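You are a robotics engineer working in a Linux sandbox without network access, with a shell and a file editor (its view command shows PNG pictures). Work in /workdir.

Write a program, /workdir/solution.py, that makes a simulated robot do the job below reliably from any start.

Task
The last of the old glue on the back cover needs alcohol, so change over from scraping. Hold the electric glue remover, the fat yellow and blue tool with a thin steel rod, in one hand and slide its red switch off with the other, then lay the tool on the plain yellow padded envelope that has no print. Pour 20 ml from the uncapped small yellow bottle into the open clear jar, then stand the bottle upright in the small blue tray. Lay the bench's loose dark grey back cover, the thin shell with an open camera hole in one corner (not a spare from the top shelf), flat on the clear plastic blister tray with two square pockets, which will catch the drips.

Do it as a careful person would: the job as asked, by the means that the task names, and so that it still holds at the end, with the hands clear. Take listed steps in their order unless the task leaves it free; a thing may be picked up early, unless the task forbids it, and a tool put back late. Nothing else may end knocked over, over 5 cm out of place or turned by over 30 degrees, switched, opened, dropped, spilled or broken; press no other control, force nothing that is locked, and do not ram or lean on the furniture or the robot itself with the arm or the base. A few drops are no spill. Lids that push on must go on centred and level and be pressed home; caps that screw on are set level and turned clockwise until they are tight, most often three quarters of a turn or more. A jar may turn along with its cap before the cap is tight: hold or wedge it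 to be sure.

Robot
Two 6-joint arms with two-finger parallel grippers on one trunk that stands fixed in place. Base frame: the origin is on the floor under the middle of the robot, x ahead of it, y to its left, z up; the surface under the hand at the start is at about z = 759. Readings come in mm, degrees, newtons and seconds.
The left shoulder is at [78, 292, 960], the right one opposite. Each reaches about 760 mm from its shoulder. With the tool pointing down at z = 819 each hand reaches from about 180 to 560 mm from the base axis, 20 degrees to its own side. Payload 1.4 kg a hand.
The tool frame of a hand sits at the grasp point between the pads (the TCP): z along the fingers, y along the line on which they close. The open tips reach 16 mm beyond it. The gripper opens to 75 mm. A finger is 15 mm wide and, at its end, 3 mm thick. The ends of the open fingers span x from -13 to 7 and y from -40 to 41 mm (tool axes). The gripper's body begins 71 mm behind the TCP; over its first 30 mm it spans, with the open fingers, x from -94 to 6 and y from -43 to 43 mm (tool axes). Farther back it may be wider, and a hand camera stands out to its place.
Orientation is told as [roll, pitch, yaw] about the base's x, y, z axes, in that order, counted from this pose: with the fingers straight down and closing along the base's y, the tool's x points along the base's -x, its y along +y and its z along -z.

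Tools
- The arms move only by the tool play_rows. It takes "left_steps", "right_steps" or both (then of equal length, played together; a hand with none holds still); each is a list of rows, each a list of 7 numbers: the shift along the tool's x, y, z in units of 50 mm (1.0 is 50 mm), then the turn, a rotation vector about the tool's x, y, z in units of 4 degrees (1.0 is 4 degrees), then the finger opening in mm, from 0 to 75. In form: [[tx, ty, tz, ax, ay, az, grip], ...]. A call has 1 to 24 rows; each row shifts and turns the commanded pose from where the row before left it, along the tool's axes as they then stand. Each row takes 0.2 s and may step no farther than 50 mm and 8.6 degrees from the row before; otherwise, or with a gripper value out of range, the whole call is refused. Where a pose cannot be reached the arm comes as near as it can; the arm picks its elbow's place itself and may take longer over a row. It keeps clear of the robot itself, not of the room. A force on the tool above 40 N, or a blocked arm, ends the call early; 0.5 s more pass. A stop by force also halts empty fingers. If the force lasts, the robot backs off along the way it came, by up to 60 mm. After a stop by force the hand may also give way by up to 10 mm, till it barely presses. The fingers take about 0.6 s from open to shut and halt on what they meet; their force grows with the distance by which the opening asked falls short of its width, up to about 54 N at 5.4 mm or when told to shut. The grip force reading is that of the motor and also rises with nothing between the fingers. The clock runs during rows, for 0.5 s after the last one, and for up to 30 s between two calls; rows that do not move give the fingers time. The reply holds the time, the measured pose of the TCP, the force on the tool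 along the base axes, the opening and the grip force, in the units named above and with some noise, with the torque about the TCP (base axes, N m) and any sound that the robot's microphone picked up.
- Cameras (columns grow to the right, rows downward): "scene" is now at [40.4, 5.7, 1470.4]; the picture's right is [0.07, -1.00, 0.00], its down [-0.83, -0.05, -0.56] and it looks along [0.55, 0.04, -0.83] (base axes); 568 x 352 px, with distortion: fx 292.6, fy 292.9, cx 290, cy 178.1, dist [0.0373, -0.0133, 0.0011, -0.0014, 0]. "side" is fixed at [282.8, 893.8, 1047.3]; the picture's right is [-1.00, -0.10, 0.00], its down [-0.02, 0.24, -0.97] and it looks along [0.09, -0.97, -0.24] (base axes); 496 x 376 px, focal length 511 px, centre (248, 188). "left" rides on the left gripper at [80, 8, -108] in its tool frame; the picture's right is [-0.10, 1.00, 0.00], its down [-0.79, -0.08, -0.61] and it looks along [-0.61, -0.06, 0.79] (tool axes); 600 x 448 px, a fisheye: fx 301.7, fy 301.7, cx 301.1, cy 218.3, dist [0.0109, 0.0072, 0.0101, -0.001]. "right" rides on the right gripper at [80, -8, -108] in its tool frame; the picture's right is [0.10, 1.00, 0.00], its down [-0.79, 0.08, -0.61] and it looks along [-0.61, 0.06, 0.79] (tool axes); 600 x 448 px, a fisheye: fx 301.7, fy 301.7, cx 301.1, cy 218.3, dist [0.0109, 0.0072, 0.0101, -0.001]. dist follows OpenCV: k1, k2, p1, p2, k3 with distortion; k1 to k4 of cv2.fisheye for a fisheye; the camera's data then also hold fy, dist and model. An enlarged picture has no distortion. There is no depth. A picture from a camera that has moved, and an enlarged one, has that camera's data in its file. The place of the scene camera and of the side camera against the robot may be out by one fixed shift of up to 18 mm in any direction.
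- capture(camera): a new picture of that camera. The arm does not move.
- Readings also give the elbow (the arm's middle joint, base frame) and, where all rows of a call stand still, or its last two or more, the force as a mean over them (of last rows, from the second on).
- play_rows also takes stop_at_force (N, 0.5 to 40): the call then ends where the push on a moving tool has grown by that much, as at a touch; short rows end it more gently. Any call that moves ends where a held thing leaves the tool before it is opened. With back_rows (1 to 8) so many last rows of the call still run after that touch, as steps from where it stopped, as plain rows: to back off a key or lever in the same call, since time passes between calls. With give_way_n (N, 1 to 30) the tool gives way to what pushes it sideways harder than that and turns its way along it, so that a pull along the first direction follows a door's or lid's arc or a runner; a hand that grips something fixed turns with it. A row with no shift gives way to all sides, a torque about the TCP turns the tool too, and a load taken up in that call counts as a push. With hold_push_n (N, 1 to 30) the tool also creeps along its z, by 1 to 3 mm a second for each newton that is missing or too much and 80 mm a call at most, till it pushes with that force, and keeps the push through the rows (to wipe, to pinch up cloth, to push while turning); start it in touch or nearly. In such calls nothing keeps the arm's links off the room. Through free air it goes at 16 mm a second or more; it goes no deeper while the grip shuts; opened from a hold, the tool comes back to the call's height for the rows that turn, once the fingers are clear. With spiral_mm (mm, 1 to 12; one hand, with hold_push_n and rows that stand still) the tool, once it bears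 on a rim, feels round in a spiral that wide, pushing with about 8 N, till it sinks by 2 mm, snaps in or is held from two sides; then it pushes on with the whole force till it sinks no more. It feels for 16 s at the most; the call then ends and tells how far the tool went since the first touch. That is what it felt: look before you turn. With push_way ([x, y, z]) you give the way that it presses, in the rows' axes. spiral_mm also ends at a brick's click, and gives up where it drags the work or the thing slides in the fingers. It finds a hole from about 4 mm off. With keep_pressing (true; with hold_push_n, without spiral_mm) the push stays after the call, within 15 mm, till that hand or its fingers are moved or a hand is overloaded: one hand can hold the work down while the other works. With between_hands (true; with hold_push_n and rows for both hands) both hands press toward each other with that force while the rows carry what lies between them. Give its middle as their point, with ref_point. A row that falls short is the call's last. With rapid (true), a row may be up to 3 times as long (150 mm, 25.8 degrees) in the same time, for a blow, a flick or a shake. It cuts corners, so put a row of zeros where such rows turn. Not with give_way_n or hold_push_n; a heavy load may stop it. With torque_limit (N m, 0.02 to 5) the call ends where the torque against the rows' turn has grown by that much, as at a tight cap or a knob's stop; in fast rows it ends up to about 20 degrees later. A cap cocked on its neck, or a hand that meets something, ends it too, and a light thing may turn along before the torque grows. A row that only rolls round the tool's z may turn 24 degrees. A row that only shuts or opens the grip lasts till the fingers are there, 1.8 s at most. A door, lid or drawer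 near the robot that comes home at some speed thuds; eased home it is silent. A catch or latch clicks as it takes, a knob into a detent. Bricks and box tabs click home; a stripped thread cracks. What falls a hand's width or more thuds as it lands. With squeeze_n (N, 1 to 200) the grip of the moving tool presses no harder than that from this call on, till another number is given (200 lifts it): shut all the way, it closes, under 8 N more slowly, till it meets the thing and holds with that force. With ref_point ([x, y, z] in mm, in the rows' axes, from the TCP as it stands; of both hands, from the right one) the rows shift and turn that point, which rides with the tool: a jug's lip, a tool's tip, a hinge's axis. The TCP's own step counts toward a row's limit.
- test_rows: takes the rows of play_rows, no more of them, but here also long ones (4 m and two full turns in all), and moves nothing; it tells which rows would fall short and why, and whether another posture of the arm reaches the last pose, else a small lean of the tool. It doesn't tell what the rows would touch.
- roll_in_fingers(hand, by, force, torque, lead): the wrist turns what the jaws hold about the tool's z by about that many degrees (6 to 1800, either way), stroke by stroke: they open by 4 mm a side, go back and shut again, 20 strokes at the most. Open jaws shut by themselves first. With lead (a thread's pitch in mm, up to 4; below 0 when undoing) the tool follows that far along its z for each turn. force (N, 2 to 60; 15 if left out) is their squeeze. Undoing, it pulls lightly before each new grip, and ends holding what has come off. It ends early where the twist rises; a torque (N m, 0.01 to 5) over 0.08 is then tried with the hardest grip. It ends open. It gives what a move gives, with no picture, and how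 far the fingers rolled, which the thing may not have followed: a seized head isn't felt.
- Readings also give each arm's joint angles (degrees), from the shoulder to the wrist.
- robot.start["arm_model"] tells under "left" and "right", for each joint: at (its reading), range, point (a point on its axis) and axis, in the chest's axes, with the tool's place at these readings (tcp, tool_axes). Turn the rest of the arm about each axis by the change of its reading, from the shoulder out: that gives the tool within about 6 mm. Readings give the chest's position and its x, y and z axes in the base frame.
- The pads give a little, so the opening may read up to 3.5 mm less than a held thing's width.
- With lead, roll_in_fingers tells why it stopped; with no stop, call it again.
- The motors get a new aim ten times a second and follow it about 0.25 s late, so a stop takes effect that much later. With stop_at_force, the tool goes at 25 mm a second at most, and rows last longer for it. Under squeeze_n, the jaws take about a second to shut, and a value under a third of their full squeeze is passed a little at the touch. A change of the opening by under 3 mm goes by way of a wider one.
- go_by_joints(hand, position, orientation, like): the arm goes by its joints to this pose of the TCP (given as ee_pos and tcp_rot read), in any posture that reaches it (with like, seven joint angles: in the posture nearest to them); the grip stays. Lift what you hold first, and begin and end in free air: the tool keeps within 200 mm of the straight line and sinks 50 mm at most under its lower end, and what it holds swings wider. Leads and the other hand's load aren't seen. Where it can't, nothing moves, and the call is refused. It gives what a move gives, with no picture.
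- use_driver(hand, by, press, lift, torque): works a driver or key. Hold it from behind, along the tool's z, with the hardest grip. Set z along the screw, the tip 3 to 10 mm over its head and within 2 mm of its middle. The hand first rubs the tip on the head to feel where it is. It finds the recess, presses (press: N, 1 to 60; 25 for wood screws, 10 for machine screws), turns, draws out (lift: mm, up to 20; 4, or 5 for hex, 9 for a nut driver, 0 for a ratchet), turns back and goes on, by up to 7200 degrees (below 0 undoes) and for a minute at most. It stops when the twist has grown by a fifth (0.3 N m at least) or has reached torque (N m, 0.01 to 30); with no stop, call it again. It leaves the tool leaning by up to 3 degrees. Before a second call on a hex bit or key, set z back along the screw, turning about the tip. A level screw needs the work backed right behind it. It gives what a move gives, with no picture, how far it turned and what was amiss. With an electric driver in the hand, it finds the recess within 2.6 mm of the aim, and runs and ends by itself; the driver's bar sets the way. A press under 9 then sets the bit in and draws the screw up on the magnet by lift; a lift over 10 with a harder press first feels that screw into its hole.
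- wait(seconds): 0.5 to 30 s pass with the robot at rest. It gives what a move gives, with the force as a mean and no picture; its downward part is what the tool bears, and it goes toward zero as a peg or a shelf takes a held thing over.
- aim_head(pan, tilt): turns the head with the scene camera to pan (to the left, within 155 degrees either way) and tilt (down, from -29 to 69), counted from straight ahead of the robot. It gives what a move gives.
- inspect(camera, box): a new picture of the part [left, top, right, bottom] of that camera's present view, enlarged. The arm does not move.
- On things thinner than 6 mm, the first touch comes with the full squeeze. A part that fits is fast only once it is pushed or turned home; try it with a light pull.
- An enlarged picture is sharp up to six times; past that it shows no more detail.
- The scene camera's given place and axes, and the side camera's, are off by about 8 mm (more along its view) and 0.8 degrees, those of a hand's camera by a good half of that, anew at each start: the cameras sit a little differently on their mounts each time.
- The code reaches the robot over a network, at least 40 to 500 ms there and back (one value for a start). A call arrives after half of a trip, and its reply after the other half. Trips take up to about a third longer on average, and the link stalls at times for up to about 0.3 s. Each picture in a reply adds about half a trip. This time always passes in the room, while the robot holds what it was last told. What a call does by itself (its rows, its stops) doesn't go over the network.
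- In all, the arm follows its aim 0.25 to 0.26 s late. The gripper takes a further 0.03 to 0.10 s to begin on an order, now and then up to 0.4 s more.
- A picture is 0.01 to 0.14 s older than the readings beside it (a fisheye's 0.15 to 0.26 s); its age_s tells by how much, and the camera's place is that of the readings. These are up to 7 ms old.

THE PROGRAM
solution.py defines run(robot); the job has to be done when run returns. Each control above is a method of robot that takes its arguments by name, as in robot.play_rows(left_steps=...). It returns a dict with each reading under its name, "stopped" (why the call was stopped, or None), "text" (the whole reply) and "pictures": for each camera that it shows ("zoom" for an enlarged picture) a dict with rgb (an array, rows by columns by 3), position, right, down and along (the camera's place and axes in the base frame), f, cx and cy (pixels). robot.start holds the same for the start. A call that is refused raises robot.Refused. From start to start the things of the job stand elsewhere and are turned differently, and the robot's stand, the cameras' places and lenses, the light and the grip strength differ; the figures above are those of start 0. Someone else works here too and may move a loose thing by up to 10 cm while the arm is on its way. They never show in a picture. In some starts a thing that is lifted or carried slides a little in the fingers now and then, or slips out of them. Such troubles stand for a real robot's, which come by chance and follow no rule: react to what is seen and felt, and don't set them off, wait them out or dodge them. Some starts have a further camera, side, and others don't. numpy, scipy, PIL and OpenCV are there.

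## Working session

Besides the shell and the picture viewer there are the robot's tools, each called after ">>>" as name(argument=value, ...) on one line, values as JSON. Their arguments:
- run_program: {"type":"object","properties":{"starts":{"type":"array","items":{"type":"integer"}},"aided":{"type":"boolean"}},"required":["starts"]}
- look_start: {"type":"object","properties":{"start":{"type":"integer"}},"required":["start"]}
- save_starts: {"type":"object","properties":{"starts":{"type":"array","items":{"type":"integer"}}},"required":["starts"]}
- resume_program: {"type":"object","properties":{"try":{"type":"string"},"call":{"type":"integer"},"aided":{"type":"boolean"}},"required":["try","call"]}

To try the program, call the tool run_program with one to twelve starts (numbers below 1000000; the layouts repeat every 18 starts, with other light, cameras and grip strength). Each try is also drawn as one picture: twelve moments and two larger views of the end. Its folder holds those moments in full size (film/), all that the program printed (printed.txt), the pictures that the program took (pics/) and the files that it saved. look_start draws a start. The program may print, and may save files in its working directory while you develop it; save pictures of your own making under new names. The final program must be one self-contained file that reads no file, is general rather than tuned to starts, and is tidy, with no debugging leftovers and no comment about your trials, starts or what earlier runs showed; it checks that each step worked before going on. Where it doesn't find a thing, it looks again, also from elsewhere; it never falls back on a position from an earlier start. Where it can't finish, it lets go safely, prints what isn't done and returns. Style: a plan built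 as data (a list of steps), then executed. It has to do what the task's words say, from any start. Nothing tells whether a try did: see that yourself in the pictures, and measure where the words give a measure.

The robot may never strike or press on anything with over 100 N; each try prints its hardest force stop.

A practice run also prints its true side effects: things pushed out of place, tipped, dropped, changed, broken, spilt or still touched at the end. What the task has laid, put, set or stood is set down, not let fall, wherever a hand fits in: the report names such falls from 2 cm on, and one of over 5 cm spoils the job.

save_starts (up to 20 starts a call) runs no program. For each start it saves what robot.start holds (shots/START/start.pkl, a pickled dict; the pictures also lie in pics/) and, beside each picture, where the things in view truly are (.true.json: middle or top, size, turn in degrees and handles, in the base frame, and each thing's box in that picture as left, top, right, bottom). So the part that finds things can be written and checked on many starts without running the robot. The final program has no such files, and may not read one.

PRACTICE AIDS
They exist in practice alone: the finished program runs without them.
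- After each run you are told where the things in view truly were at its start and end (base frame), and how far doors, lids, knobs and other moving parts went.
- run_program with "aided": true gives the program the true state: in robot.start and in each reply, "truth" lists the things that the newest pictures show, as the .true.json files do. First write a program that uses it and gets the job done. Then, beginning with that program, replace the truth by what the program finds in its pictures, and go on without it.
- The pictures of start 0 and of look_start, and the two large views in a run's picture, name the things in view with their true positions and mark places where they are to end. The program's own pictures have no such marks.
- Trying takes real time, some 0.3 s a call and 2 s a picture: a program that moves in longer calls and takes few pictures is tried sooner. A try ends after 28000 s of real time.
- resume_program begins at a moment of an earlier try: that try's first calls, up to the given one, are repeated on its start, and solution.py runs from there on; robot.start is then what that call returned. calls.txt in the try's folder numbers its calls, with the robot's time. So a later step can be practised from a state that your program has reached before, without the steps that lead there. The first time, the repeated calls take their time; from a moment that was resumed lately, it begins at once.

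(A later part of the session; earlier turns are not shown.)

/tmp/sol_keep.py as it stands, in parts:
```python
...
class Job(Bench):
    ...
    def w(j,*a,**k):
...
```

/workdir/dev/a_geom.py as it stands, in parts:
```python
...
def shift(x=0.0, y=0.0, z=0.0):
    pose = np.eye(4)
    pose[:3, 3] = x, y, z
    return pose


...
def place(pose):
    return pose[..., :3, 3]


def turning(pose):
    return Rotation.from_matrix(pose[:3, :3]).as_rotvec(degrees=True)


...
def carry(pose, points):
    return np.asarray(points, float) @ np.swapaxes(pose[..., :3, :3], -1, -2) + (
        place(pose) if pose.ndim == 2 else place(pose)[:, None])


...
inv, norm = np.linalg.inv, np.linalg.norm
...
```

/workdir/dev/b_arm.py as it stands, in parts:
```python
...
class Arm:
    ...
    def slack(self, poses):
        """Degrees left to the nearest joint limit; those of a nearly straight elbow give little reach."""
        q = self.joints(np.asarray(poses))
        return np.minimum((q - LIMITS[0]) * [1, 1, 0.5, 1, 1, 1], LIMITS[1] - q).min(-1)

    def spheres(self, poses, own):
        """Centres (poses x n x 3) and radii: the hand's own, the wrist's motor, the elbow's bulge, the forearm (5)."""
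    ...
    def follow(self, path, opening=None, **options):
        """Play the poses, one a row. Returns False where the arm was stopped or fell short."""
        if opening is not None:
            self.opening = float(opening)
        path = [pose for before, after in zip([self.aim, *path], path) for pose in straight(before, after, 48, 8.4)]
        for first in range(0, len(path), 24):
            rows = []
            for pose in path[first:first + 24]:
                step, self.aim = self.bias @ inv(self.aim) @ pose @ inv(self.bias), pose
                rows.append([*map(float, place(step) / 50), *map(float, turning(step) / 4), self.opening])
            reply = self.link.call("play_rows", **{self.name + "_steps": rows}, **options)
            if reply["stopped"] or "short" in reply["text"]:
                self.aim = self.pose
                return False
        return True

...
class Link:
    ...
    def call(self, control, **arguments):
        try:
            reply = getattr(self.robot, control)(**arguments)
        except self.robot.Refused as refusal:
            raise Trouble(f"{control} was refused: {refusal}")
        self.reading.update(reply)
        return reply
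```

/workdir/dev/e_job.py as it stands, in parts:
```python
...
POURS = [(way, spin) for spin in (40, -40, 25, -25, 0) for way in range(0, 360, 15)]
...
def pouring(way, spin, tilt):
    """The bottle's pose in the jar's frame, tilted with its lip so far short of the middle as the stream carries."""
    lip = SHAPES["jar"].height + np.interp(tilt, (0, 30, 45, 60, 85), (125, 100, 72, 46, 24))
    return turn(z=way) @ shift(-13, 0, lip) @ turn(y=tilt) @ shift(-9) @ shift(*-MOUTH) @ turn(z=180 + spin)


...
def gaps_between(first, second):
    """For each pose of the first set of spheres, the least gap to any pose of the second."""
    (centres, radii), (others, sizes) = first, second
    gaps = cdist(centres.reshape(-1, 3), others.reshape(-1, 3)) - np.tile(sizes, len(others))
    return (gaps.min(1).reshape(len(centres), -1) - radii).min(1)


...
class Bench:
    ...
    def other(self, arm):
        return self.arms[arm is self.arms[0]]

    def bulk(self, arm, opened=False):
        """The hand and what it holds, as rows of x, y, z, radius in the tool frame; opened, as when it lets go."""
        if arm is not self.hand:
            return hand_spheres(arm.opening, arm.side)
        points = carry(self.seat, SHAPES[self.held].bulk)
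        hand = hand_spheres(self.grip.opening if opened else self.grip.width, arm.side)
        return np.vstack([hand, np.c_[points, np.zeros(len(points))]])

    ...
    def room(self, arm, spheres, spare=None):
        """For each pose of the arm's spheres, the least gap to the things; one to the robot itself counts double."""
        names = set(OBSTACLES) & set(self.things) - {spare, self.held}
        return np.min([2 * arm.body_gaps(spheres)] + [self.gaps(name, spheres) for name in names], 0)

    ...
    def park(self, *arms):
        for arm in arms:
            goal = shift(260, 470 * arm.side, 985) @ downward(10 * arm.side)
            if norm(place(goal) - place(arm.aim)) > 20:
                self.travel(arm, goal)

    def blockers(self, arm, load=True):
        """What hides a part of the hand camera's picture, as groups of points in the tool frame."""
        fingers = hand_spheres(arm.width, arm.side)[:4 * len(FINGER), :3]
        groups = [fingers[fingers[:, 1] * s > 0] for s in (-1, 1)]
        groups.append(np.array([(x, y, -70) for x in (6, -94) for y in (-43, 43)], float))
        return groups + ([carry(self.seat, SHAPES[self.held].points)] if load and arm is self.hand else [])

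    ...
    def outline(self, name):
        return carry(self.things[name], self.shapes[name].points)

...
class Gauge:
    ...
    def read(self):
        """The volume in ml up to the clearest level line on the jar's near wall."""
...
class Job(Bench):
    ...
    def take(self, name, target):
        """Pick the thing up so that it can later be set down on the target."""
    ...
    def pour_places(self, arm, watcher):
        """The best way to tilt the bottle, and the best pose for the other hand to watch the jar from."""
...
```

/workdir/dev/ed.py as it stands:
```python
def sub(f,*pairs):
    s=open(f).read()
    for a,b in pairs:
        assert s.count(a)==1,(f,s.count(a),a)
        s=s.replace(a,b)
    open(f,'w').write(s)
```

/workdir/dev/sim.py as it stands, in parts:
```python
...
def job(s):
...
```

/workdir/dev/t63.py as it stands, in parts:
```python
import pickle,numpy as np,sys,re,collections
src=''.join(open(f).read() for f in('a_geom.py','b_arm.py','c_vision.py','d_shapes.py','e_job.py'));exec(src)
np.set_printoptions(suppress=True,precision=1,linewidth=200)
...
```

```bash
cd /workdir/dev; sed -n 420,643p e_job.py; cat f_plan.py; cat dbg.py
```

```text
    def lay(self, name, target):
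        """Set the held thing down on the target, let go, and see that it lies there."""
        self.need(target)
        arm, support = self.hand, SUPPORTS[target]

        def goals():
            return [self.things[target] @ rest @ inv(self.seat) for rest in support.rests]

        def astray(pose):
            return (abs(place(inv(self.things[target]) @ pose)[:2]) > support.leeway).any()
        for _ in range(3):
            expected = goals()[self.choose(arm, goals(), target)]
            self.look(arm, target, expected)
            index = np.argmin([norm(turning(inv(expected) @ goal)) for goal in goals()])
            goal = goals()[index]
            if norm(place(goal) - place(expected)) < 50 and self.among_best(arm, goal, goals(), target):
                break
        self.check_way(arm, goal, target)
        for aside in (True, False):
            self.travel(arm, halfway(arm.pose, goals()[index]) if aside else shift(z=48) @ goals()[index])
            self.check_hold()
            self.spot(arm, target, 20, 10, 0.55, behind=name)
        arm.settle(shift(z=38) @ goals()[index], 2)
        height = arm.lower(goals()[index])
        self.spot(arm, target, 12, 10, 0.55, behind=name)
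        if abs(height) > DEEPEST or astray(arm.pose @ self.seat):
            arm.move(shift(z=60) @ arm.aim)
            raise Trouble(f"the {name} did not come to rest on the {target}")
        self.let_go()
        if not self.spot(arm, name, 25, 20):
            self.look(arm, name, shift(z=-60) @ arm.aim)
        self.things[target][2, 3] = self.things[name][2, 3] - support.rests[0][2, 3]
        if not self.spot(arm, target, 30, 10, 0.6, behind=name):
            self.spot(arm, target, 120, behind=name)
        if astray(self.things[name]):
            raise Trouble(f"the {name} does not lie well on the {target}")

    def let_go(self):
        arm, name = self.hand, self.held
        self.things[name] = upright(arm.pose @ self.seat)
        self.held = self.hand = None
        arm.grip(min(arm.width + 8, 75))
        arm.grip(self.grip.opening)
        arm.move(shift(z=30) @ arm.aim, 8)
        arm.move(shift(z=55) @ arm.aim)

    def meeting(self, holder, pusher):
        """Where to hold the glue remover, and the pusher's pose in its frame with the tip at the switch."""
        lean = np.clip(85 - np.degrees(np.arccos(-self.seat[2, 2])), 45, 62)
        pushes = [shift(SWITCH_FRONT, 0, 25) @ turn(y=lean) @ downward(yaw) @ shift(3, 0, -16) for yaw in (90, -90)]
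        options = [(shift(x, y, z) @ turn(z=yaw), push) for z in (910, 940) for x in (400, 360, 440)
                   for y in (0, 60, -60) for yaw in range(-120, 121, 15) for push in pushes]
        holding = self.ease(holder, [[spot @ inv(self.seat)] for spot, _ in options])
        pushing = self.ease(pusher, [[spot @ shift(x, 0, z) @ push for x, z in ((-15, 0), (60, 60))]
                                     for spot, push in options])
        return options[np.minimum(holding, pushing).argmax()]

    def see_switch(self, pusher, tool, reach):
        """The held glue remover's pose as the pusher sees it, and whether its switch is off (None if hidden)."""
        shape = SHAPES["tool"]
        view = self.view(pusher, carry(tool, shape.points), reach)
        tool, merit = shape.find(view, tool, reach, 15)
        if merit < 0.4:
            raise Trouble("the glue remover is not to be seen in the other hand")
        slot = np.arange(-16, 8, 0.2)
        points = np.stack([np.c_[slot, np.full((len(slot), 2), (y, 27.5))] for y in (-1.5, 0, 1.5)])
        red = slot[view.sample(tint(view.rgb, "red"), view.pixels(carry(tool, points))).mean(0) > 0.5]
        return tool, red.min() < SWITCH_BACK - 0.75 * SWITCH_TRAVEL if len(red) > 12 else None

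    def lamp_lit(self, pusher, tool):
        """Whether the glue remover's lamp, a white spot in a faint green glow, shows."""
        view = self.view(pusher, carry(tool, SHAPES["tool"].points), 15)
        red, green, blue = cv2.split(view.rgb)
        white = ramp(np.minimum(red, blue), 0.55, 0.7)
        glow = ramp(green - np.maximum(red, blue), 0.02, 0.06) * ramp(green, 0.35, 0.25)
        both = cv2.GaussianBlur(white, (0, 0), 4) * cv2.GaussianBlur(glow, (0, 0), 4)
        around = np.vstack([ring(radius, 0) for radius in range(1, 22)]) + LAMP
        return view.sample(both, view.pixels(carry(tool, around))).max() > 0.02

    def switch_off(self):
        """Slide the held glue remover's switch back with the shut fingers of the other hand."""
        holder, pusher = self.hand, self.other(self.hand)
        spot, push = self.meeting(holder, pusher)
        self.travel(holder, spot @ inv(self.seat))
        holder.grip(0, squeeze_n=FIRM)
        self.check_hold()
        holder.settle(spot @ inv(self.seat), 3)
        pusher.opening, tool = 0.0, holder.pose @ self.seat
        self.travel(pusher, tool @ shift(70, 0, 70) @ push)
        try:
            for effort in (1, 2, 3, None):
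                for x, z, reach in ((40, 40, 40), (20, 20, 15)):
                    pusher.settle(tool @ shift(x, 0, z) @ push, 2.5)
                    tool, off = self.see_switch(pusher, tool, reach)
                if off:
                    return
                if effort:
                    self.stroke(pusher, tool, push, effort)
            raise Trouble("the switch stays on")
        finally:
            pusher.move(tool @ shift(80, 0, 70) @ push)
            pusher.opening = 75.0
            self.park(pusher)

    def stroke(self, pusher, tool, push, effort):
        """Set the fingertip down before the switch, draw it backward until the lamp goes out, and lift it off.

        Both arms give way under the push, so the way that is asked is far longer than the switch's.
        """
        seat, start = inv(self.hand.pose) @ tool, shift(x=7) @ push
        pusher.settle(tool @ shift(z=14) @ start)
        pusher.lower(tool @ start, 1 + 2 * effort)
        for drawn in range(6, 66, 6):
            ahead, astray, _ = place(inv(self.hand.pose @ seat) @ pusher.pose) - place(start)
            dark = drawn >= 21 * effort and not self.lamp_lit(pusher, self.hand.pose @ seat)
            pusher.move(tool @ shift(-6, np.clip(-0.7 * astray, -4, 4)) @ inv(tool) @ pusher.aim, 2)
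            if dark or ahead < -34:
                break
        pusher.move(tool @ shift(0.5 * drawn, 0, 16) @ inv(tool) @ pusher.aim, 8)

    def pour_places(self, arm, watcher):
        """The best way to tilt the bottle, and the best pose for the other hand to watch the jar from."""
        jar, eye = self.things["jar"], self.cameras[watcher].seat
        ways = np.array([[jar @ pouring(*pour, tilt) @ inv(self.seat) for tilt in POUR_TILTS] for pour in POURS])
        clear = self.gaps("jar", arm.spheres(ways.reshape(-1, 4, 4), self.bulk(arm))).reshape(len(ways), -1).min(1)
        merits = np.minimum(self.ease(arm, ways, "jar"), clear / 14) + 0.6 * self.cameras[arm].share_seen(
            ways[:, 2], self.outline("jar"), self.blockers(arm))
        options = []
        for far in (330, 400, 470):
            posts = np.array([jar @ shift(z=30) @ downward(yaw, lean) @ shift(*-place(eye @ shift(z=far)))
                              for lean in (24, 16) for yaw in range(0, 360, 15)])
            posts = posts[np.argsort(-watcher.slack(posts))[:16]]
            sight = np.array([(*place(eye @ shift(z=depth)), 8) for depth in np.arange(150, far - 45, 20)])
            centres, radii = watcher.spheres(posts, np.vstack([self.bulk(watcher), sight]))
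            ease = np.minimum(watcher.slack(posts) / 8, self.room(watcher, (centres, radii), "jar") / 20).clip(max=1)
            for index in np.argsort(-merits)[:12]:
                apart = gaps_between((centres, radii), arm.spheres(ways[index], self.bulk(arm)))
                scores = merits[index] + np.minimum(ease, apart / 50) - far / 2000 - 0.1 * (posts[:, 2, 2] < -0.94)
                options.append((scores.max(), POURS[index], posts[scores.argmax()]))
        return max(options, key=lambda item: item[0])[1:]

    def watch(self, watcher, post):
        """Bring the free hand's camera to the post and set a gauge up on the jar."""
        for up in (0, 25, -20):
            self.travel(watcher, shift(z=up) @ post)
            self.link.call("wait", seconds=1)
            view = self.view(watcher, np.vstack([self.outline("jar") + [0, 0, z] for z in (-50, 50)]), 80)
            jar, merit = self.shapes["jar"].find(view, self.things["jar"], 130, depths=np.linspace(-0.32, 0.32, 9))
            if merit > 0.6:
                return Gauge(self.cameras[watcher], jar)
        raise Trouble("the jar is not to be seen from the side")

    def pour(self, amount):
        """Pour so many ml from the held bottle into the jar, while the other hand's camera watches the level."""
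        self.need("jar")
        arm, watcher = self.hand, self.other(self.hand)

        def goal(tilt):
            return self.things["jar"] @ pouring(*way, tilt) @ inv(self.seat)
        way, post = self.pour_places(arm, watcher)
        self.look(arm, "jar", shift(z=-60) @ goal(0))
        arm.grip(0, squeeze_n=FIRM)
        self.check_hold()
        way, post = self.pour_places(arm, watcher)
        self.travel(arm, shift(z=25) @ goal(25))
        try:
            self.meter(self.watch(watcher, post), goal, amount)
        finally:
            self.park(watcher)

    def meter(self, gauge, goal, amount):
        """Tilt the bottle little by little until the amount is in the jar; goal gives the hand's pose for a tilt."""
        arm, tilt, marks = self.hand, 25.0, []

        def tilt_by(angle, step):
            nonlocal tilt
            stops = tilt + np.linspace(0, angle, int(abs(angle) / step) + 2)[1:]
            path, tilt = [goal(stop) @ inv(goal(tilt)) @ arm.aim for stop in stops], tilt + angle
            return arm.follow(path)

        def measure():
            """How much is still to be poured, and how fast it flows."""
            marks.append((self.link.reading["t"], tilt, gauge.read()))
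            self.shapes["jar"] = jar_shape(ring(JAR_RADIUS, gauge.level))
            (then, _, before), (now, _, volume) = marks[-2:][0], marks[-1]
            self.first_volumes = [*self.first_volumes, volume][:5]
            return amount + np.median(self.first_volumes) - volume, (volume - before) / max(now - then, 1)

        def advance(left):
            """Tilt on; as long as nothing flows, with the lip brought over the jar afresh, at first in wide steps."""
            nonlocal tilt
            if not any(at > tilt - 11 and volume < marks[-1][2] - 1.5 for _, at, volume in marks):
                self.check_hold()
                if not (self.spot(arm, "jar", 15, least=0.6) or tilt > 60 or self.spot(arm, "jar", 60)):
                    raise Trouble("the jar is not to be seen under the bottle")
                if tilt < 68:
                    tilt += np.interp(tilt, (45, 65), (10, 5))
                    arm.settle(goal(tilt), 2.5, 8, 3)
                    return True
                gap = carry(goal(tilt) @ self.seat, MOUTH) - carry(arm.pose @ self.seat, MOUTH)
                if norm(gap) > 3:
                    arm.move(shift(*0.6 * gap.clip(-10, 10)) @ arm.aim, 4)
            return tilt_by(np.clip(left / 7, 0.5, 1.5), 2)

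        try:
            left, rate = measure()
            for _ in range(4):
                while left + SWELL * (rate > 0.3) > max(1.2 * rate, GUSH / 2):
                    if rate > left / 12 + 0.1:
                        self.link.call("wait", seconds=0.5)
                    elif tilt > 115 or not advance(left):
                        raise Trouble(f"only {amount - left:.0f} ml could be poured")
                    left, rate = measure()
                tilt_by(-14, 6)
                self.link.call("wait", seconds=2)
                left, rate = measure()[0], 0.0
                if left < 0.6 * GUSH:
                    break
                tilt_by(11, 3)
        finally:
            if self.held:
                tilt_by(-tilt, 7)
        print(f"{'Done' if abs(left) < 4 else 'Not done exactly'}: {amount - left:.1f} of {amount} ml poured")

    def clear_away(self):
        """Set down what is still held on a free spot, and take the hands out of the way."""
        if self.held:
            arm, name = self.hand, self.held
            self.park(self.other(arm))
            poses = [put(self.things[name], [*place(self.things[name])[:2], TABLE]) @ pose for pose in ROUND]
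            goals = [pose @ inv(self.seat) for pose in (poses[:1] if SHAPES[name].turns else poses)]
            goal = goals[self.ease(arm, [[goal] for goal in goals]).argmax()]
            self.travel(arm, shift(z=50) @ goal)
            arm.lower(shift(z=-15) @ goal)
            self.let_go()
        self.park(*self.arms)


# ---------------------------------------------------------------- the plan

Step = namedtuple("Step", "text holding action arguments")
TOOL, BOTTLE, COVER = ("tool", "envelope"), ("bottle", "tray"), ("cover", "blister")    # a thing and where it goes
PLAN = [
    Step("find the things", None, Job.prepare, ()),
    Step("slide the glue remover's switch off", TOOL, Job.switch_off, ()),
    Step("lay the glue remover on the envelope", TOOL, Job.lay, TOOL),
    Step("pour 20 ml into the jar", BOTTLE, Job.pour, (20,)),
    Step("stand the bottle in the blue tray", BOTTLE, Job.lay, BOTTLE),
    Step("lay the back cover on the blister tray", COVER, Job.lay, COVER),
    Step("take the hands clear", None, Job.clear_away, ()),
]
ATTEMPTS = 6


def carry_out(job, step):
    """Do the step, first picking up what it needs in the hand; returns None, or why it could not be done.

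    Where it keeps failing, the thing is put back and taken afresh.
    """
    for attempt in range(ATTEMPTS):
        try:
            if step.holding and (job.held != step.holding[0] or attempt in (2, 4)):
                if job.held:
                    job.clear_away()
                job.take(*step.holding)
            return step.action(job, *step.arguments)
        except (Trouble, LookupError, ValueError, cv2.error) as trouble:    # the latter from a useless picture
            reason = str(trouble) or type(trouble).__name__
    return reason


def run(robot):
    job = Job(robot)
    for step in PLAN:
        reason = carry_out(job, step)
        if reason:
            print(f"Not done: {step.text} ({reason})")

import sys, pickle, time, traceback, inspect as _i
np.set_printoptions(suppress=True,precision=1,linewidth=200)
LOG=[];TRUTH={};_F=open('log.txt','w');VIEWS=[];_T0=time.time()
def log(*a): print(len(LOG),*a,file=_F,flush=True)
_call=Link.call
def _logged(self,control,**a):
    r=_call(self,control,**a)
    LOG.append((control,a,{k:v for k,v in r.items() if k!='pictures'},{c:{k:v for k,v in p.items() if k!='rgb'} for c,p in r.get('pictures',{}).items()},dict((k,v) for k,v in self.reading.items() if k not in('pictures','truth','text','arm_model'))))
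    extra=[l for l in r['text'].split('\n') if l.split(':')[0] not in r or l.startswith('sound')] if control=='play_rows' else []
    if r['stopped'] or extra: log('  #',control,r['stopped'],extra)
    return r
Link.call=_logged
_follow=Arm.follow
def _f(a,path,opening=None,**o):
    ok=_follow(a,path,opening,**o);r=a.link.reading
    log('   mv',a.name[0],[f.function for f in _i.stack(0)[1:4] if f.function not in('move','w')][0],len(path),'at',place(a.pose),'lag',place(a.pose)-place(a.aim),turning(a.pose@inv(a.aim)),'F',r[a.name+'_contact_force'],'w',a.width,r[a.name+'_finger_force'],'t',r['t'])
    return ok
Arm.follow=_f
def _name(s): return next((k for k,v in [*SHAPES.items(),*(('tool%d'%r,t) for r,t in TOOL_SHAPES.items())] if v is s),'jar' if s.height==64 else 'fingers')
_merit=Shape.merit;_find=Shape.find;_in=[0]
def _save(s,view,P,m,guess=None):
    n=_name(s);im=np.ascontiguousarray((view.rgb[:,:,::-1]*255*(.6+.4*view.clear[...,None])).astype(np.uint8))
    for u in view.pixels(s.dots(P,view)[:,:3]): cv2.circle(im,tuple(int(x*8) for x in np.clip(u,-1e3,1e4)),7,(0,255,0),-1,cv2.LINE_AA,3)
    cv2.putText(im,'%s %.2f'%(n,m),(5,40),0,.7,(0,255,255),2);cv2.imwrite('v%03d_%s.jpg'%(len(LOG),n),im,[1,80])
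    who=[f.function for f in _i.stack(0)[2:9] if f.function not in('match','<genexpr>','w','<lambda>')]
    VIEWS.append(dict(n=len(LOG),name=n,pose=view.pose,focal=view.focal,centre=view.centre,P=P,m=m,guess=guess,who=who,gain=getattr(view,'gain',None),clear=cv2.imencode('.png',(view.clear*255).astype(np.uint8))[1]))
    log('see',n,who[0],'%.2f'%m,place(P),'tilt',P[:2,2]*57.3,'yaw %.1f'%heading(P),'' if guess is None else ('d',np.round(place(P)-place(guess),1).tolist()))
def _m(s,view,P):
    m=_merit(s,view,P)
    if not _in[0] and sys._getframe(1).f_code.co_name!='rank':_save(s,view,P,m)
    return m
def _fd(s,view,guess,*a,**k):
    _in[0]=1;P,m=_find(s,view,guess,*a,**k);_in[0]=0;_save(s,view,P,m,guess);return P,m
Shape.merit=_m;Shape.find=_fd
_view=Camera.view
def _v(c,*p):
    v=_view(c,*p);v.gain=c.gain;return v
Camera.view=_v
def _wrap(n):
    f=getattr(Job,n)
    def w(j,*a,**k):
        log('>>',n,[x if isinstance(x,(str,int,list)) else getattr(x,'name','') for x in a],'cpu %.0f wall %.0f'%(time.process_time(),time.time()-_T0))
        try: r=f(j,*a,**k)
        except Exception as e:
            log('!!',n,repr(e))
            if not isinstance(e,Trouble):log(traceback.format_exc())
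            if n in('take','lay','switch_off','pour'):print(len(LOG),n,e)
            raise
        if n=='check_hold' and j.held:G=inv(j.seat);log('   grip',place(G),'z',G[:3,2]*57.3,'y',G[:3,1]*57.3)
        return r
    setattr(Job,n,w)
for _n in('take','approach','lay','switch_off','pour','survey','check_hold','look','park','meter','sweep','roll_back','clear_away','prepare'):_wrap(_n)
PLAN=[s._replace(action=getattr(Job,s.action.__name__)) for s in PLAN]
_ss=Job.see_switch
def _s2(j,*a):
    t,s=_ss(j,*a);log('switch',str(s)[0],'tip',place(inv(t)@a[0].pose@shift(z=16)));return t,s
Job.see_switch=_s2
_ll=Job.lamp_lit
def _l3(j,p,t):
    r=_ll(j,p,t);log('lamp',str(r)[0],'tip',place(inv(t)@p.pose@shift(z=16)));return r
Job.lamp_lit=_l3
_low=Arm.lower
def _l2(a,*p):
    h=_low(a,*p);log('lowered %.1f'%h);return h
Arm.lower=_l2
_track=Gauge.track;_read=Gauge.read;_J=[]
def _tr(g,v):
    g.v=v;g.P=_track(g,v);return g.P
def _rd(g):
    j=_J[0]
    try:r=_read(g)
    except Trouble:log('gauge failed');raise
    v=g.v;VIEWS.append(dict(n=len(LOG),name='gauge',pose=v.pose,focal=v.focal,centre=v.centre,P=g.jar,m=g.level,gain=v.gain,clear=cv2.imencode('.png',(v.clear*255).astype(np.uint8))[1]))
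    B=j.hand.pose@j.seat;j.last=r-np.median(j.first_volumes or [r]);log('gauge %.2f level %.2f sharp %.2f/%.2f'%(j.last,g.level,g.shape.sharpness(v,g.jar),g.sharpness),'tilt %.1f'%np.degrees(np.arccos(B[2,2])),'t',j.link.reading['t']);return r
Gauge.track=_tr;Gauge.read=_rd
_init=Job.__init__
def _i2(j,r):_J.append(j);_init(j,r)
Job.__init__=_i2
_run=run
def run(robot):
    try:_run(robot)
    except Exception: print(traceback.format_exc()[-900:])
    finally:
        log('end cpu %.0f wall %.0f'%(time.process_time(),time.time()-_T0));pickle.dump(LOG,open('log.pkl','wb'));pickle.dump(VIEWS,open('views.pkl','wb'))
```

```bash
cd /workdir/dev; cat a_geom.py; cat t61.py; cat simall.sh; cat sim.py 2>/dev/null | head -120
```

```text
from collections import Counter, namedtuple
from itertools import product

import cv2
import numpy as np
from scipy.spatial import ConvexHull
from scipy.spatial.distance import cdist
from scipy.spatial.transform import Rotation

TABLE = 759.0


class Trouble(Exception):
    """A step cannot be finished."""


# ---------------------------------------------------------------- poses (4 x 4, mm and degrees)

def shift(x=0.0, y=0.0, z=0.0):
    pose = np.eye(4)
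    pose[:3, 3] = x, y, z
    return pose


def turn(x=0.0, y=0.0, z=0.0):
    pose = np.eye(4)
    pose[:3, :3] = cv2.Rodrigues(np.radians([x, y, z]))[0]
    return pose


def place(pose):
    return pose[..., :3, 3]


def turning(pose):
    return Rotation.from_matrix(pose[:3, :3]).as_rotvec(degrees=True)


def heading(pose):
    return np.degrees(np.arctan2(pose[1, 0], pose[0, 0]))


def carry(pose, points):
    return np.asarray(points, float) @ np.swapaxes(pose[..., :3, :3], -1, -2) + (
        place(pose) if pose.ndim == 2 else place(pose)[:, None])


def put(pose, point):
    """The same orientation at another place."""
    return shift(*(np.asarray(point) - place(pose))) @ pose


def upright(pose):
    return shift(*place(pose)) @ turn(z=heading(pose))


def unit(vectors):
    return vectors / (np.linalg.norm(vectors, axis=-1, keepdims=True) + 1e-9)


def straight(start, end, step=20.0, swing=6.0):
    """Poses along the straight way from start to end, without the start."""
    way, angle = place(end) - place(start), turning(inv(start) @ end)
    count = int(np.ceil(max(np.linalg.norm(way) / step, np.linalg.norm(angle) / swing, 1e-6)))
    return [shift(*way * k) @ start @ turn(*angle * k) for k in np.arange(1, count + 1) / count]


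def downward(yaw=0.0, lean=0.0):
    """Fingers down, leaning toward the yaw direction; a negative lean lifts the camera."""
    return turn(z=yaw) @ turn(y=-lean) @ DOWN


inv, norm = np.linalg.inv, np.linalg.norm
DOWN = np.diag([-1.0, 1.0, -1.0, 1.0])
from sim import *
import sim
for s in map(int,sys.argv[1:]):
    J=sim.J=job(s);sim.W={};sim.CUR=[None];J.park(*J.arms)
    J.things['tool']=J.things['envelope'];J.take('bottle','tray');arm=J.hand;watcher=J.other(arm);self=J
    jar, eye = self.things["jar"], self.cameras[watcher].seat
    ways = np.array([[jar @ pouring(*pour, tilt) @ inv(self.seat) for tilt in POUR_TILTS] for pour in POURS])
    clear = self.gaps("jar", arm.spheres(ways.reshape(-1, 4, 4), self.bulk(arm))).reshape(len(ways), -1).min(1)
    merits = np.minimum(self.ease(arm, ways, "jar"), clear / 14) + 0.6 * self.cameras[arm].share_seen(ways[:, 2], self.outline("jar"), self.blockers(arm))
    O=[]
    for far in (330, 400, 470):
        posts = np.array([jar @ shift(z=30) @ downward(yaw, lean) @ shift(*-place(eye @ shift(z=far))) for lean in (24, 16) for yaw in range(0, 360, 15)])
        posts = posts[np.argsort(-watcher.slack(posts))[:16]]
        sight = np.array([(*place(eye @ shift(z=depth)), 8) for depth in np.arange(150, far - 45, 20)])
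        c,r = watcher.spheres(posts, np.vstack([self.bulk(watcher), sight]));c0,r0=watcher.spheres(posts,self.bulk(watcher))
        ease = np.minimum(watcher.slack(posts) / 8, self.room(watcher, (c,r), "jar") / 20).clip(max=1)
        for i in np.argsort(-merits)[:12]:
            H=arm.spheres(ways[i], self.bulk(arm));ap=gaps_between((c,r),H);hands=gaps_between((c0,r0),H)
            si=gaps_between((carry(posts,sight[:,:3]),sight[:,3]),arm.spheres(ways[i][2:], self.bulk(arm)))
            sc=merits[i]+np.minimum(ease,ap/50)-far/2000-0.1*(posts[:,2,2]<-.94)
            O+=[(sc[k],merits[i],ease[k],hands[k],si[k],far,*POURS[i]) for k in range(len(posts))]
    O=np.array(O);b=O[O[:,0].argmax()];G=O[(O[:,4]>42)];g=G[G[:,0].argmax()]
    print(s,arm.name[0],b.round(2).tolist(),'' if (b==g).all() else g.round(2).tolist(),flush=True)
(python sim.py $1 $2 0 1 2 3 4 5 6 7 8 > /tmp/a.txt & python sim.py $1 $2 9 10 11 12 13 14 15 16 17 >/tmp/b.txt; wait); cat /tmp/a.txt /tmp/b.txt | sed 's/ [0-9]*s / /; s/ arms=25//; s/ low=50//; s/ hands=0/ /; s/ post=.*slack[0-9-]*)//; s/ tilt=-[23][0-9]//'
"""kinematic dry run with perfect perception: python sim.py [jitter seed]"""
import sys,pickle,json,glob,inspect as _i
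from vt import *
exec(open('e_job.py').read()+open('f_plan.py').read())
class R:
    class Refused(Exception):pass
    def wait(s,seconds): s.t+=seconds;return dict(t=s.t)
def job(s):
    r=R();r.t=0;r.start=pickle.load(open(f'../shots/{s}/start.pkl','rb'));j=Job(r);T={}
    for f in glob.glob(f'../shots/{s}/pics/*.true.json'):
        for t in json.load(open(f))['things']:T[t['name']]=t
    for k,n in NAMES.items():
        if n in T:j.things[k]=shift(*T[n]['centre'][:2],TABLE)@turn(z=T[n]['yaw'])
    j.things['cap']=shift(-83,271)@j.things['tool'];j.all=T
    for a in j.arms:a.true=a.aim
    return j
_pose=Arm.pose.fget
Arm.pose=property(lambda a:getattr(a,'true',None) if hasattr(a,'true') else _pose(a))
Arm.width=property(lambda a:J.grip.width if J.hand is a else a.opening);Arm.squeeze=property(lambda a:50)
def note(k,v,who):
    if k not in W or v<W[k][0]:W[k]=(v,who)
def follow(a,path,opening=None,**o):
    if opening is not None:a.opening=float(opening)
    path=[p for b,c in zip([a.aim,*path],path) for p in straight(b,c,15,4)];P=np.array(path)
    st=[f.function for f in _i.stack(0)[1:8]];step=next((f for f in st if f in('take','lay','switch_off','pour','prepare','clear_away')),'?')
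    who=step+':'+str(J.held)+':'+'/'.join(f for f in st[:st.index(step)] if f not in('move',))[:22] if step!='?' else '?'
    S=a.spheres(P,J.bulk(a))
    b=J.other(a);note('slack',a.slack(P[-1:]).min() if 'park' not in st else 99,who);W['rows']=(W.get('rows',(0,))[0]+len(P),'')
    if 'stroke' not in st and not(step=='switch_off' and 'settle' in st):note('arms',gaps_between(S,b.spheres(b.pose[None],J.bulk(b))).min(),who)
    for n in OBSTACLES:
        if n!=J.held and n in J.things and not(n==CUR[0] and ('settle' in st or 'let_go' in st or 'grip' in st)) and not(n=='tray' and CUR[0]=='bottle' and step=='lay'):note('room',J.gaps(n,S).min(),who+'>'+n)
    note('body',a.body_gaps(S).min(),who)
    if 'travel' in st:note('low',(S[0][...,2]-S[1]).min()-TABLE,who)
    if J.held=='bottle' and J.hand is a and 'meter' not in st:note('tilt',-np.degrees(np.arccos((P@J.seat)[:,2,2].min().clip(max=1))),who)
    a.aim=a.true=path[-1]
    if 'meter' in st: J.link.reading['t']+=2;J.vol=max(getattr(J,'vol',0),2.2*(np.degrees(np.arccos((a.true@J.seat)[2,2].clip(max=1)))-78))
    return True
Arm.follow=follow
def lower(a,g,press=4):a.move(g);return 0
Arm.lower=lower
Job.prepare=lambda j:j.park(*j.arms);PLAN[0]=PLAN[0]._replace(action=lambda j:prepare(j))
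def prepare(j):j.park(*j.arms)
def spot(j,arm,name,*a,**k):
    s=j.cameras[arm].share_seen(arm.pose[None],j.outline(name),j.blockers(arm))[0];f=_i.stack(0)[1].function
    if f in('look','meter','take'):note('seen',100*s,f+':'+name)
    if name=='blister' and J.held:W['bl']=(0,W.get('bl',(0,''))[1]+'%.0f '%(100*s))
    return True
Job.spot=spot;Job.check_hold=lambda j:None
def see(j,p,t,r):j.n=getattr(j,'n',0)+1;return t,j.n>5
Job.see_switch=see;Job.lamp_lit=lambda *a:False
class G:
    level=26.5
    def read(s):J.link.reading['t']+=.5;return 60+getattr(J,'vol',0)
def watch(j,w,post):
    j.travel(w,post);W['post']=(norm(place(post@j.cameras[w].seat)-place(j.things['jar'])),'slack%.0f'%w.slack(post[None])[0]);return G()
Job.watch=watch
_take=Job.take
_choose=Job.choose
def choose(j,arm,goals,name):
    p=j.things[name]
    try:return _choose(j,arm,goals,name)
    except Trouble:
        j.things[name]=p;G=np.array(goals);S=arm.spheres(G,j.bulk(arm));e=j.access(arm,goals,name);k=e.argmax()
        m='noway %s %s %s slack %.0f body %.0f '%(arm.name,name,place(p)[:2].round(),arm.slack(G)[k],arm.body_gaps(S)[k])+str({n:int(j.gaps(n,S)[k]) for n in OBSTACLES if j.gaps(n,S)[k]<10 and n not in(name,j.held)})
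        if m not in W:W[m]=(0,'')
        raise
Job.choose=choose
def take(j,n,t):CUR[0]=n;_take(j,n,t);W['hands']=(0,W.get('hands',(0,''))[1]+j.hand.name[0])
Job.take=take
if __name__=='__main__':
  jit=float(sys.argv[1]) if len(sys.argv)>1 else 0;rng=np.random.default_rng(int(sys.argv[2]) if len(sys.argv)>2 else 0)
  for s in (map(int,sys.argv[3:]) if len(sys.argv)>3 else range(18)):
    J=job(s);W={};CUR=[None];t0=time.time()
    if len(J.things)<8:print(s,'missing',set(SHAPES)-set(J.things));continue
    for n in J.things:J.things[n]=shift(*rng.normal(size=2)*jit)@J.things[n]
    for step in PLAN:
        r=carry_out(J,step)
        if r:print('  NOT',step.text,r)
    ok=dict(body=8,slack=4,arms=24,room=15,low=25,tilt=-45,seen=55)
    print(s,'%.0fs'%(time.time()-t0),' '.join('%s=%.0f%s'%(k,v[0],'(%s)'%v[1] if v[0]<ok.get(k,999) and v[1] else '') for k,v in W.items() if k!='rows'))
```

```bash
cd /workdir/dev; cp e_job.py e_job_v19.py; cp b_arm.py b_arm_v19.py
python - <<'E'
from ed import sub
sub('b_arm.py',
('''            reply = self.link.call("play_rows", **{self.name + "_steps": rows}, **options)
            if reply["stopped"] or "short" in reply["text"]:
''','''            reply = self.link.call("play_rows", **{self.name + "_steps": rows}, **options)
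            lag = inv(self.aim) @ self.pose         # short rows can fall short without a word
            if reply["stopped"] or "short" in reply["text"] or norm(turning(lag)) > 7 or norm(place(lag)) > 45:
'''))
sub('e_job.py',
('''            ways[:, 2], self.outline("jar"), self.blockers(arm))
        options = []
        for far in (330, 400, 470):
''','''            ways[:, 2], self.outline("jar"), self.blockers(arm)) - [0.3 * self.tried[way] for way, _ in POURS]
        options = []
        for far in (330, 400, 470, 540):
'''),
('''            centres, radii = watcher.spheres(posts, np.vstack([self.bulk(watcher), sight]))
            ease = np.minimum(watcher.slack(posts) / 8, self.room(watcher, (centres, radii), "jar") / 20).clip(max=1)
            for index in np.argsort(-merits)[:12]:
                apart = gaps_between((centres, radii), arm.spheres(ways[index], self.bulk(arm)))
                scores = merits[index] + np.minimum(ease, apart / 50) - far / 2000 - 0.1 * (posts[:, 2, 2] < -0.94)
''','''            room = self.room(watcher, watcher.spheres(posts, np.vstack([self.bulk(watcher), sight])), "jar")
            ease = np.minimum(watcher.slack(posts) / 8, room / 20).clip(max=1)
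            body, sight = watcher.spheres(posts, self.bulk(watcher)), (carry(posts, sight[:, :3]), sight[:, 3])
            for index in np.argsort(-merits)[:12]:
                pourer = arm.spheres(ways[index], self.bulk(arm))
                apart = np.minimum((gaps_between(body, pourer) - 25) / 25, gaps_between(sight, pourer) / 50)
                scores = merits[index] + np.minimum(ease, apart) - far / 2000 - 0.1 * (posts[:, 2, 2] < -0.94)
'''))
E
cat > t61.py <<'E'
from sim import *
import sim
for s in map(int,sys.argv[1:]):
    J=sim.J=job(s);sim.W={};sim.CUR=[None];J.park(*J.arms)
    J.things['tool']=J.things['envelope'];J.take('bottle','tray');arm=J.hand;w=J.other(arm);self=J
    t0=time.process_time();way,post=J.pour_places(arm,w);dt=time.process_time()-t0
    jar,eye=J.things['jar'],J.cameras[w].seat
    P=np.array([jar@pouring(*way,t)@inv(J.seat) for t in (0,25,45,60,70,80,95,105)]);H=arm.spheres(P,J.bulk(arm))
    far=norm(place(post@eye)-place(jar)-[0,0,30]);sight=np.array([(*place(eye@shift(z=d)),8) for d in np.arange(150,far-45,20)])
    B=w.spheres(post[None],J.bulk(w))
    print(s,arm.name[0],way,'far %.0f'%far,'slack',arm.slack(P).round().astype(int).tolist(),'wslack %.0f'%w.slack(post[None])[0],'hands %.0f'%gaps_between(B,H)[0],'sight %.0f'%gaps_between((carry(post[None],sight[:,:3]),sight[:,3]),H)[0],'room %.0f %.0f'%(J.room(arm,H,'jar').min(),J.room(w,B,'jar').min()),'%.1fs'%dt,flush=True)
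E
(python t61.py 0 1 2 3 4 5 6 7 8 > /tmp/a.txt & python t61.py 9 10 11 12 13 14 15 16 17 > /tmp/b.txt; wait); cat /tmp/a.txt /tmp/b.txt
```

```text
0 l (330, 40) far 330 slack [20, 25, 26, 29, 33, 37, 29, 23] wslack 15 hands 55 sight 32 room 53 181 1.2s
1 l (90, 40) far 330 slack [26, 31, 31, 33, 28, 23, 16, 12] wslack 20 hands 65 sight 45 room 137 107 1.3s
2 l (330, 40) far 330 slack [24, 24, 26, 28, 32, 36, 28, 21] wslack 32 hands 66 sight 45 room 38 167 1.2s
3 r (75, -40) far 330 slack [9, 10, 13, 16, 19, 21, 17, 11] wslack 22 hands 66 sight 45 room 70 79 1.3s
4 l (30, 40) far 330 slack [12, 13, 15, 19, 22, 27, 20, 13] wslack 31 hands 56 sight 32 room 94 257 1.1s
5 r (150, -40) far 330 slack [21, 26, 28, 31, 34, 37, 31, 23] wslack 41 hands 66 sight 45 room 32 136 1.2s
6 l (30, 40) far 330 slack [29, 29, 29, 28, 23, 18, 12, 9] wslack 18 hands 65 sight 45 room 34 170 1.1s
7 l (165, -40) far 540 slack [20, 24, 26, 29, 32, 37, 29, 23] wslack 27 hands 74 sight 24 room 87 181 1.3s
8 l (45, 25) far 330 slack [22, 39, 37, 35, 30, 26, 18, 8] wslack 9 hands 45 sight 48 room 77 91 1.1s
9 l (210, 40) far 330 slack [16, 28, 30, 33, 36, 41, 33, 23] wslack 26 hands 66 sight 45 room 34 96 1.3s
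10 l (105, 40) far 330 slack [19, 21, 23, 27, 30, 35, 27, 21] wslack 10 hands 56 sight 32 room 85 223 1.2s
11 r (105, -40) far 330 slack [11, 24, 28, 28, 25, 22, 18, 16] wslack 26 hands 66 sight 45 room 34 79 0.8s
12 l (90, 40) far 330 slack [17, 27, 29, 32, 35, 40, 32, 24] wslack 16 hands 66 sight 45 room 32 157 0.9s
13 l (90, 40) far 330 slack [22, 21, 23, 26, 29, 34, 25, 19] wslack 15 hands 55 sight 32 room 123 243 1.0s
14 l (45, -40) far 540 slack [19, 19, 20, 23, 27, 31, 23, 17] wslack 22 hands 54 sight 24 room 107 181 1.0s
15 r (180, -40) far 330 slack [20, 24, 26, 29, 32, 33, 29, 23] wslack 40 hands 67 sight 45 room 72 105 0.8s
16 l (30, 40) far 330 slack [24, 30, 31, 33, 32, 27, 20, 14] wslack 24 hands 66 sight 45 room 67 123 1.3s
17 l (225, 40) far 330 slack [16, 34, 35, 38, 39, 33, 26, 15] wslack 35 hands 66 sight 45 room 89 106 1.3s
```

```bash
cd /workdir/dev
python - <<'E'
from ed import sub
sub('e_job.py',('np.arange(150, far - 45, 20)','range(far - 60, 140, -20)'))
E
sed -i 's/np.arange(150,far-45,20)/np.arange(round(far)-60,140,-20)/' t61.py
cat > t67.py <<'E'
from sim import *
import sim
src=open('e_job.py').read()
for s in map(int,sys.argv[1:]):
  for fars in ('330,','400,','470,','540,'):
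    ns=dict(vars(sim));exec('class X:\n'+src[src.index('    def pour_places'):src.index('    def watch')].replace('330, 400, 470, 540',fars).replace('item[0])[1:]','item[0])'),ns)
    J=sim.J=job(s);sim.W={};sim.CUR=[None];J.park(*J.arms)
    J.things['tool']=J.things['envelope'];J.take('bottle','tray');arm=J.hand;w=J.other(arm);self=J
    sc,way,post=ns['X'].pour_places(J,arm,w)
    jar,eye=J.things['jar'],J.cameras[w].seat
    P=np.array([jar@pouring(*way,t)@inv(J.seat) for t in (0,25,45,60,70,80,95,105)]);H=arm.spheres(P,J.bulk(arm))
    far=norm(place(post@eye)-place(jar)-[0,0,30]);sight=np.array([(*place(eye@shift(z=d)),8) for d in np.arange(round(far)-60,140,-20)])
    B=w.spheres(post[None],J.bulk(w))
    print(s,'%.2f'%sc,arm.name[0],way,'far %.0f'%far,'slack',arm.slack(P).round().astype(int).tolist(),'wslack %.0f'%w.slack(post[None])[0],'hands %.0f'%gaps_between(B,H)[0],'sight %.0f'%gaps_between((carry(post[None],sight[:,:3]),sight[:,3]),H)[0],'room %.0f %.0f'%(J.room(arm,H,'jar').min(),J.room(w,B,'jar').min()),place(post).round(),place(jar)[:2].round(),flush=True)
E
(python t67.py 7 > /tmp/a.txt & python t67.py 14 > /tmp/b.txt; wait); cat /tmp/a.txt /tmp/b.txt
```

```text
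7 1.38 l (300, 40) far 330 slack [19, 25, 26, 29, 33, 38, 30, 23] wslack 11 hands 23 sight -0 room 62 111 [471.  43. 879.] [516. 210.]
7 1.35 l (300, 40) far 400 slack [19, 25, 26, 29, 33, 38, 30, 23] wslack 21 hands 76 sight -0 room 62 162 [455. -16. 913.] [516. 210.]
7 1.78 l (165, -40) far 470 slack [20, 24, 26, 29, 32, 37, 29, 23] wslack 34 hands 43 sight 21 room 87 196 [367. -46. 946.] [516. 210.]
7 1.77 l (165, -40) far 540 slack [20, 24, 26, 29, 32, 37, 29, 23] wslack 27 hands 74 sight 23 room 87 181 [263. -42. 979.] [516. 210.]
14 1.38 l (180, 40) far 330 slack [12, 28, 31, 34, 38, 43, 35, 23] wslack 10 hands 27 sight 0 room 102 92 [463.  62. 879.] [517. 227.]
14 1.38 l (180, 40) far 400 slack [12, 28, 31, 34, 38, 43, 35, 23] wslack 1 hands 106 sight 18 room 102 127 [504.  -8. 913.] [517. 227.]
14 1.78 l (45, -40) far 470 slack [19, 19, 20, 23, 27, 31, 23, 17] wslack 34 hands 42 sight 21 room 107 160 [355. -21. 946.] [517. 227.]
14 1.77 l (45, -40) far 540 slack [19, 19, 20, 23, 27, 31, 23, 17] wslack 22 hands 54 sight 23 room 107 181 [250. -12. 979.] [517. 227.]
```

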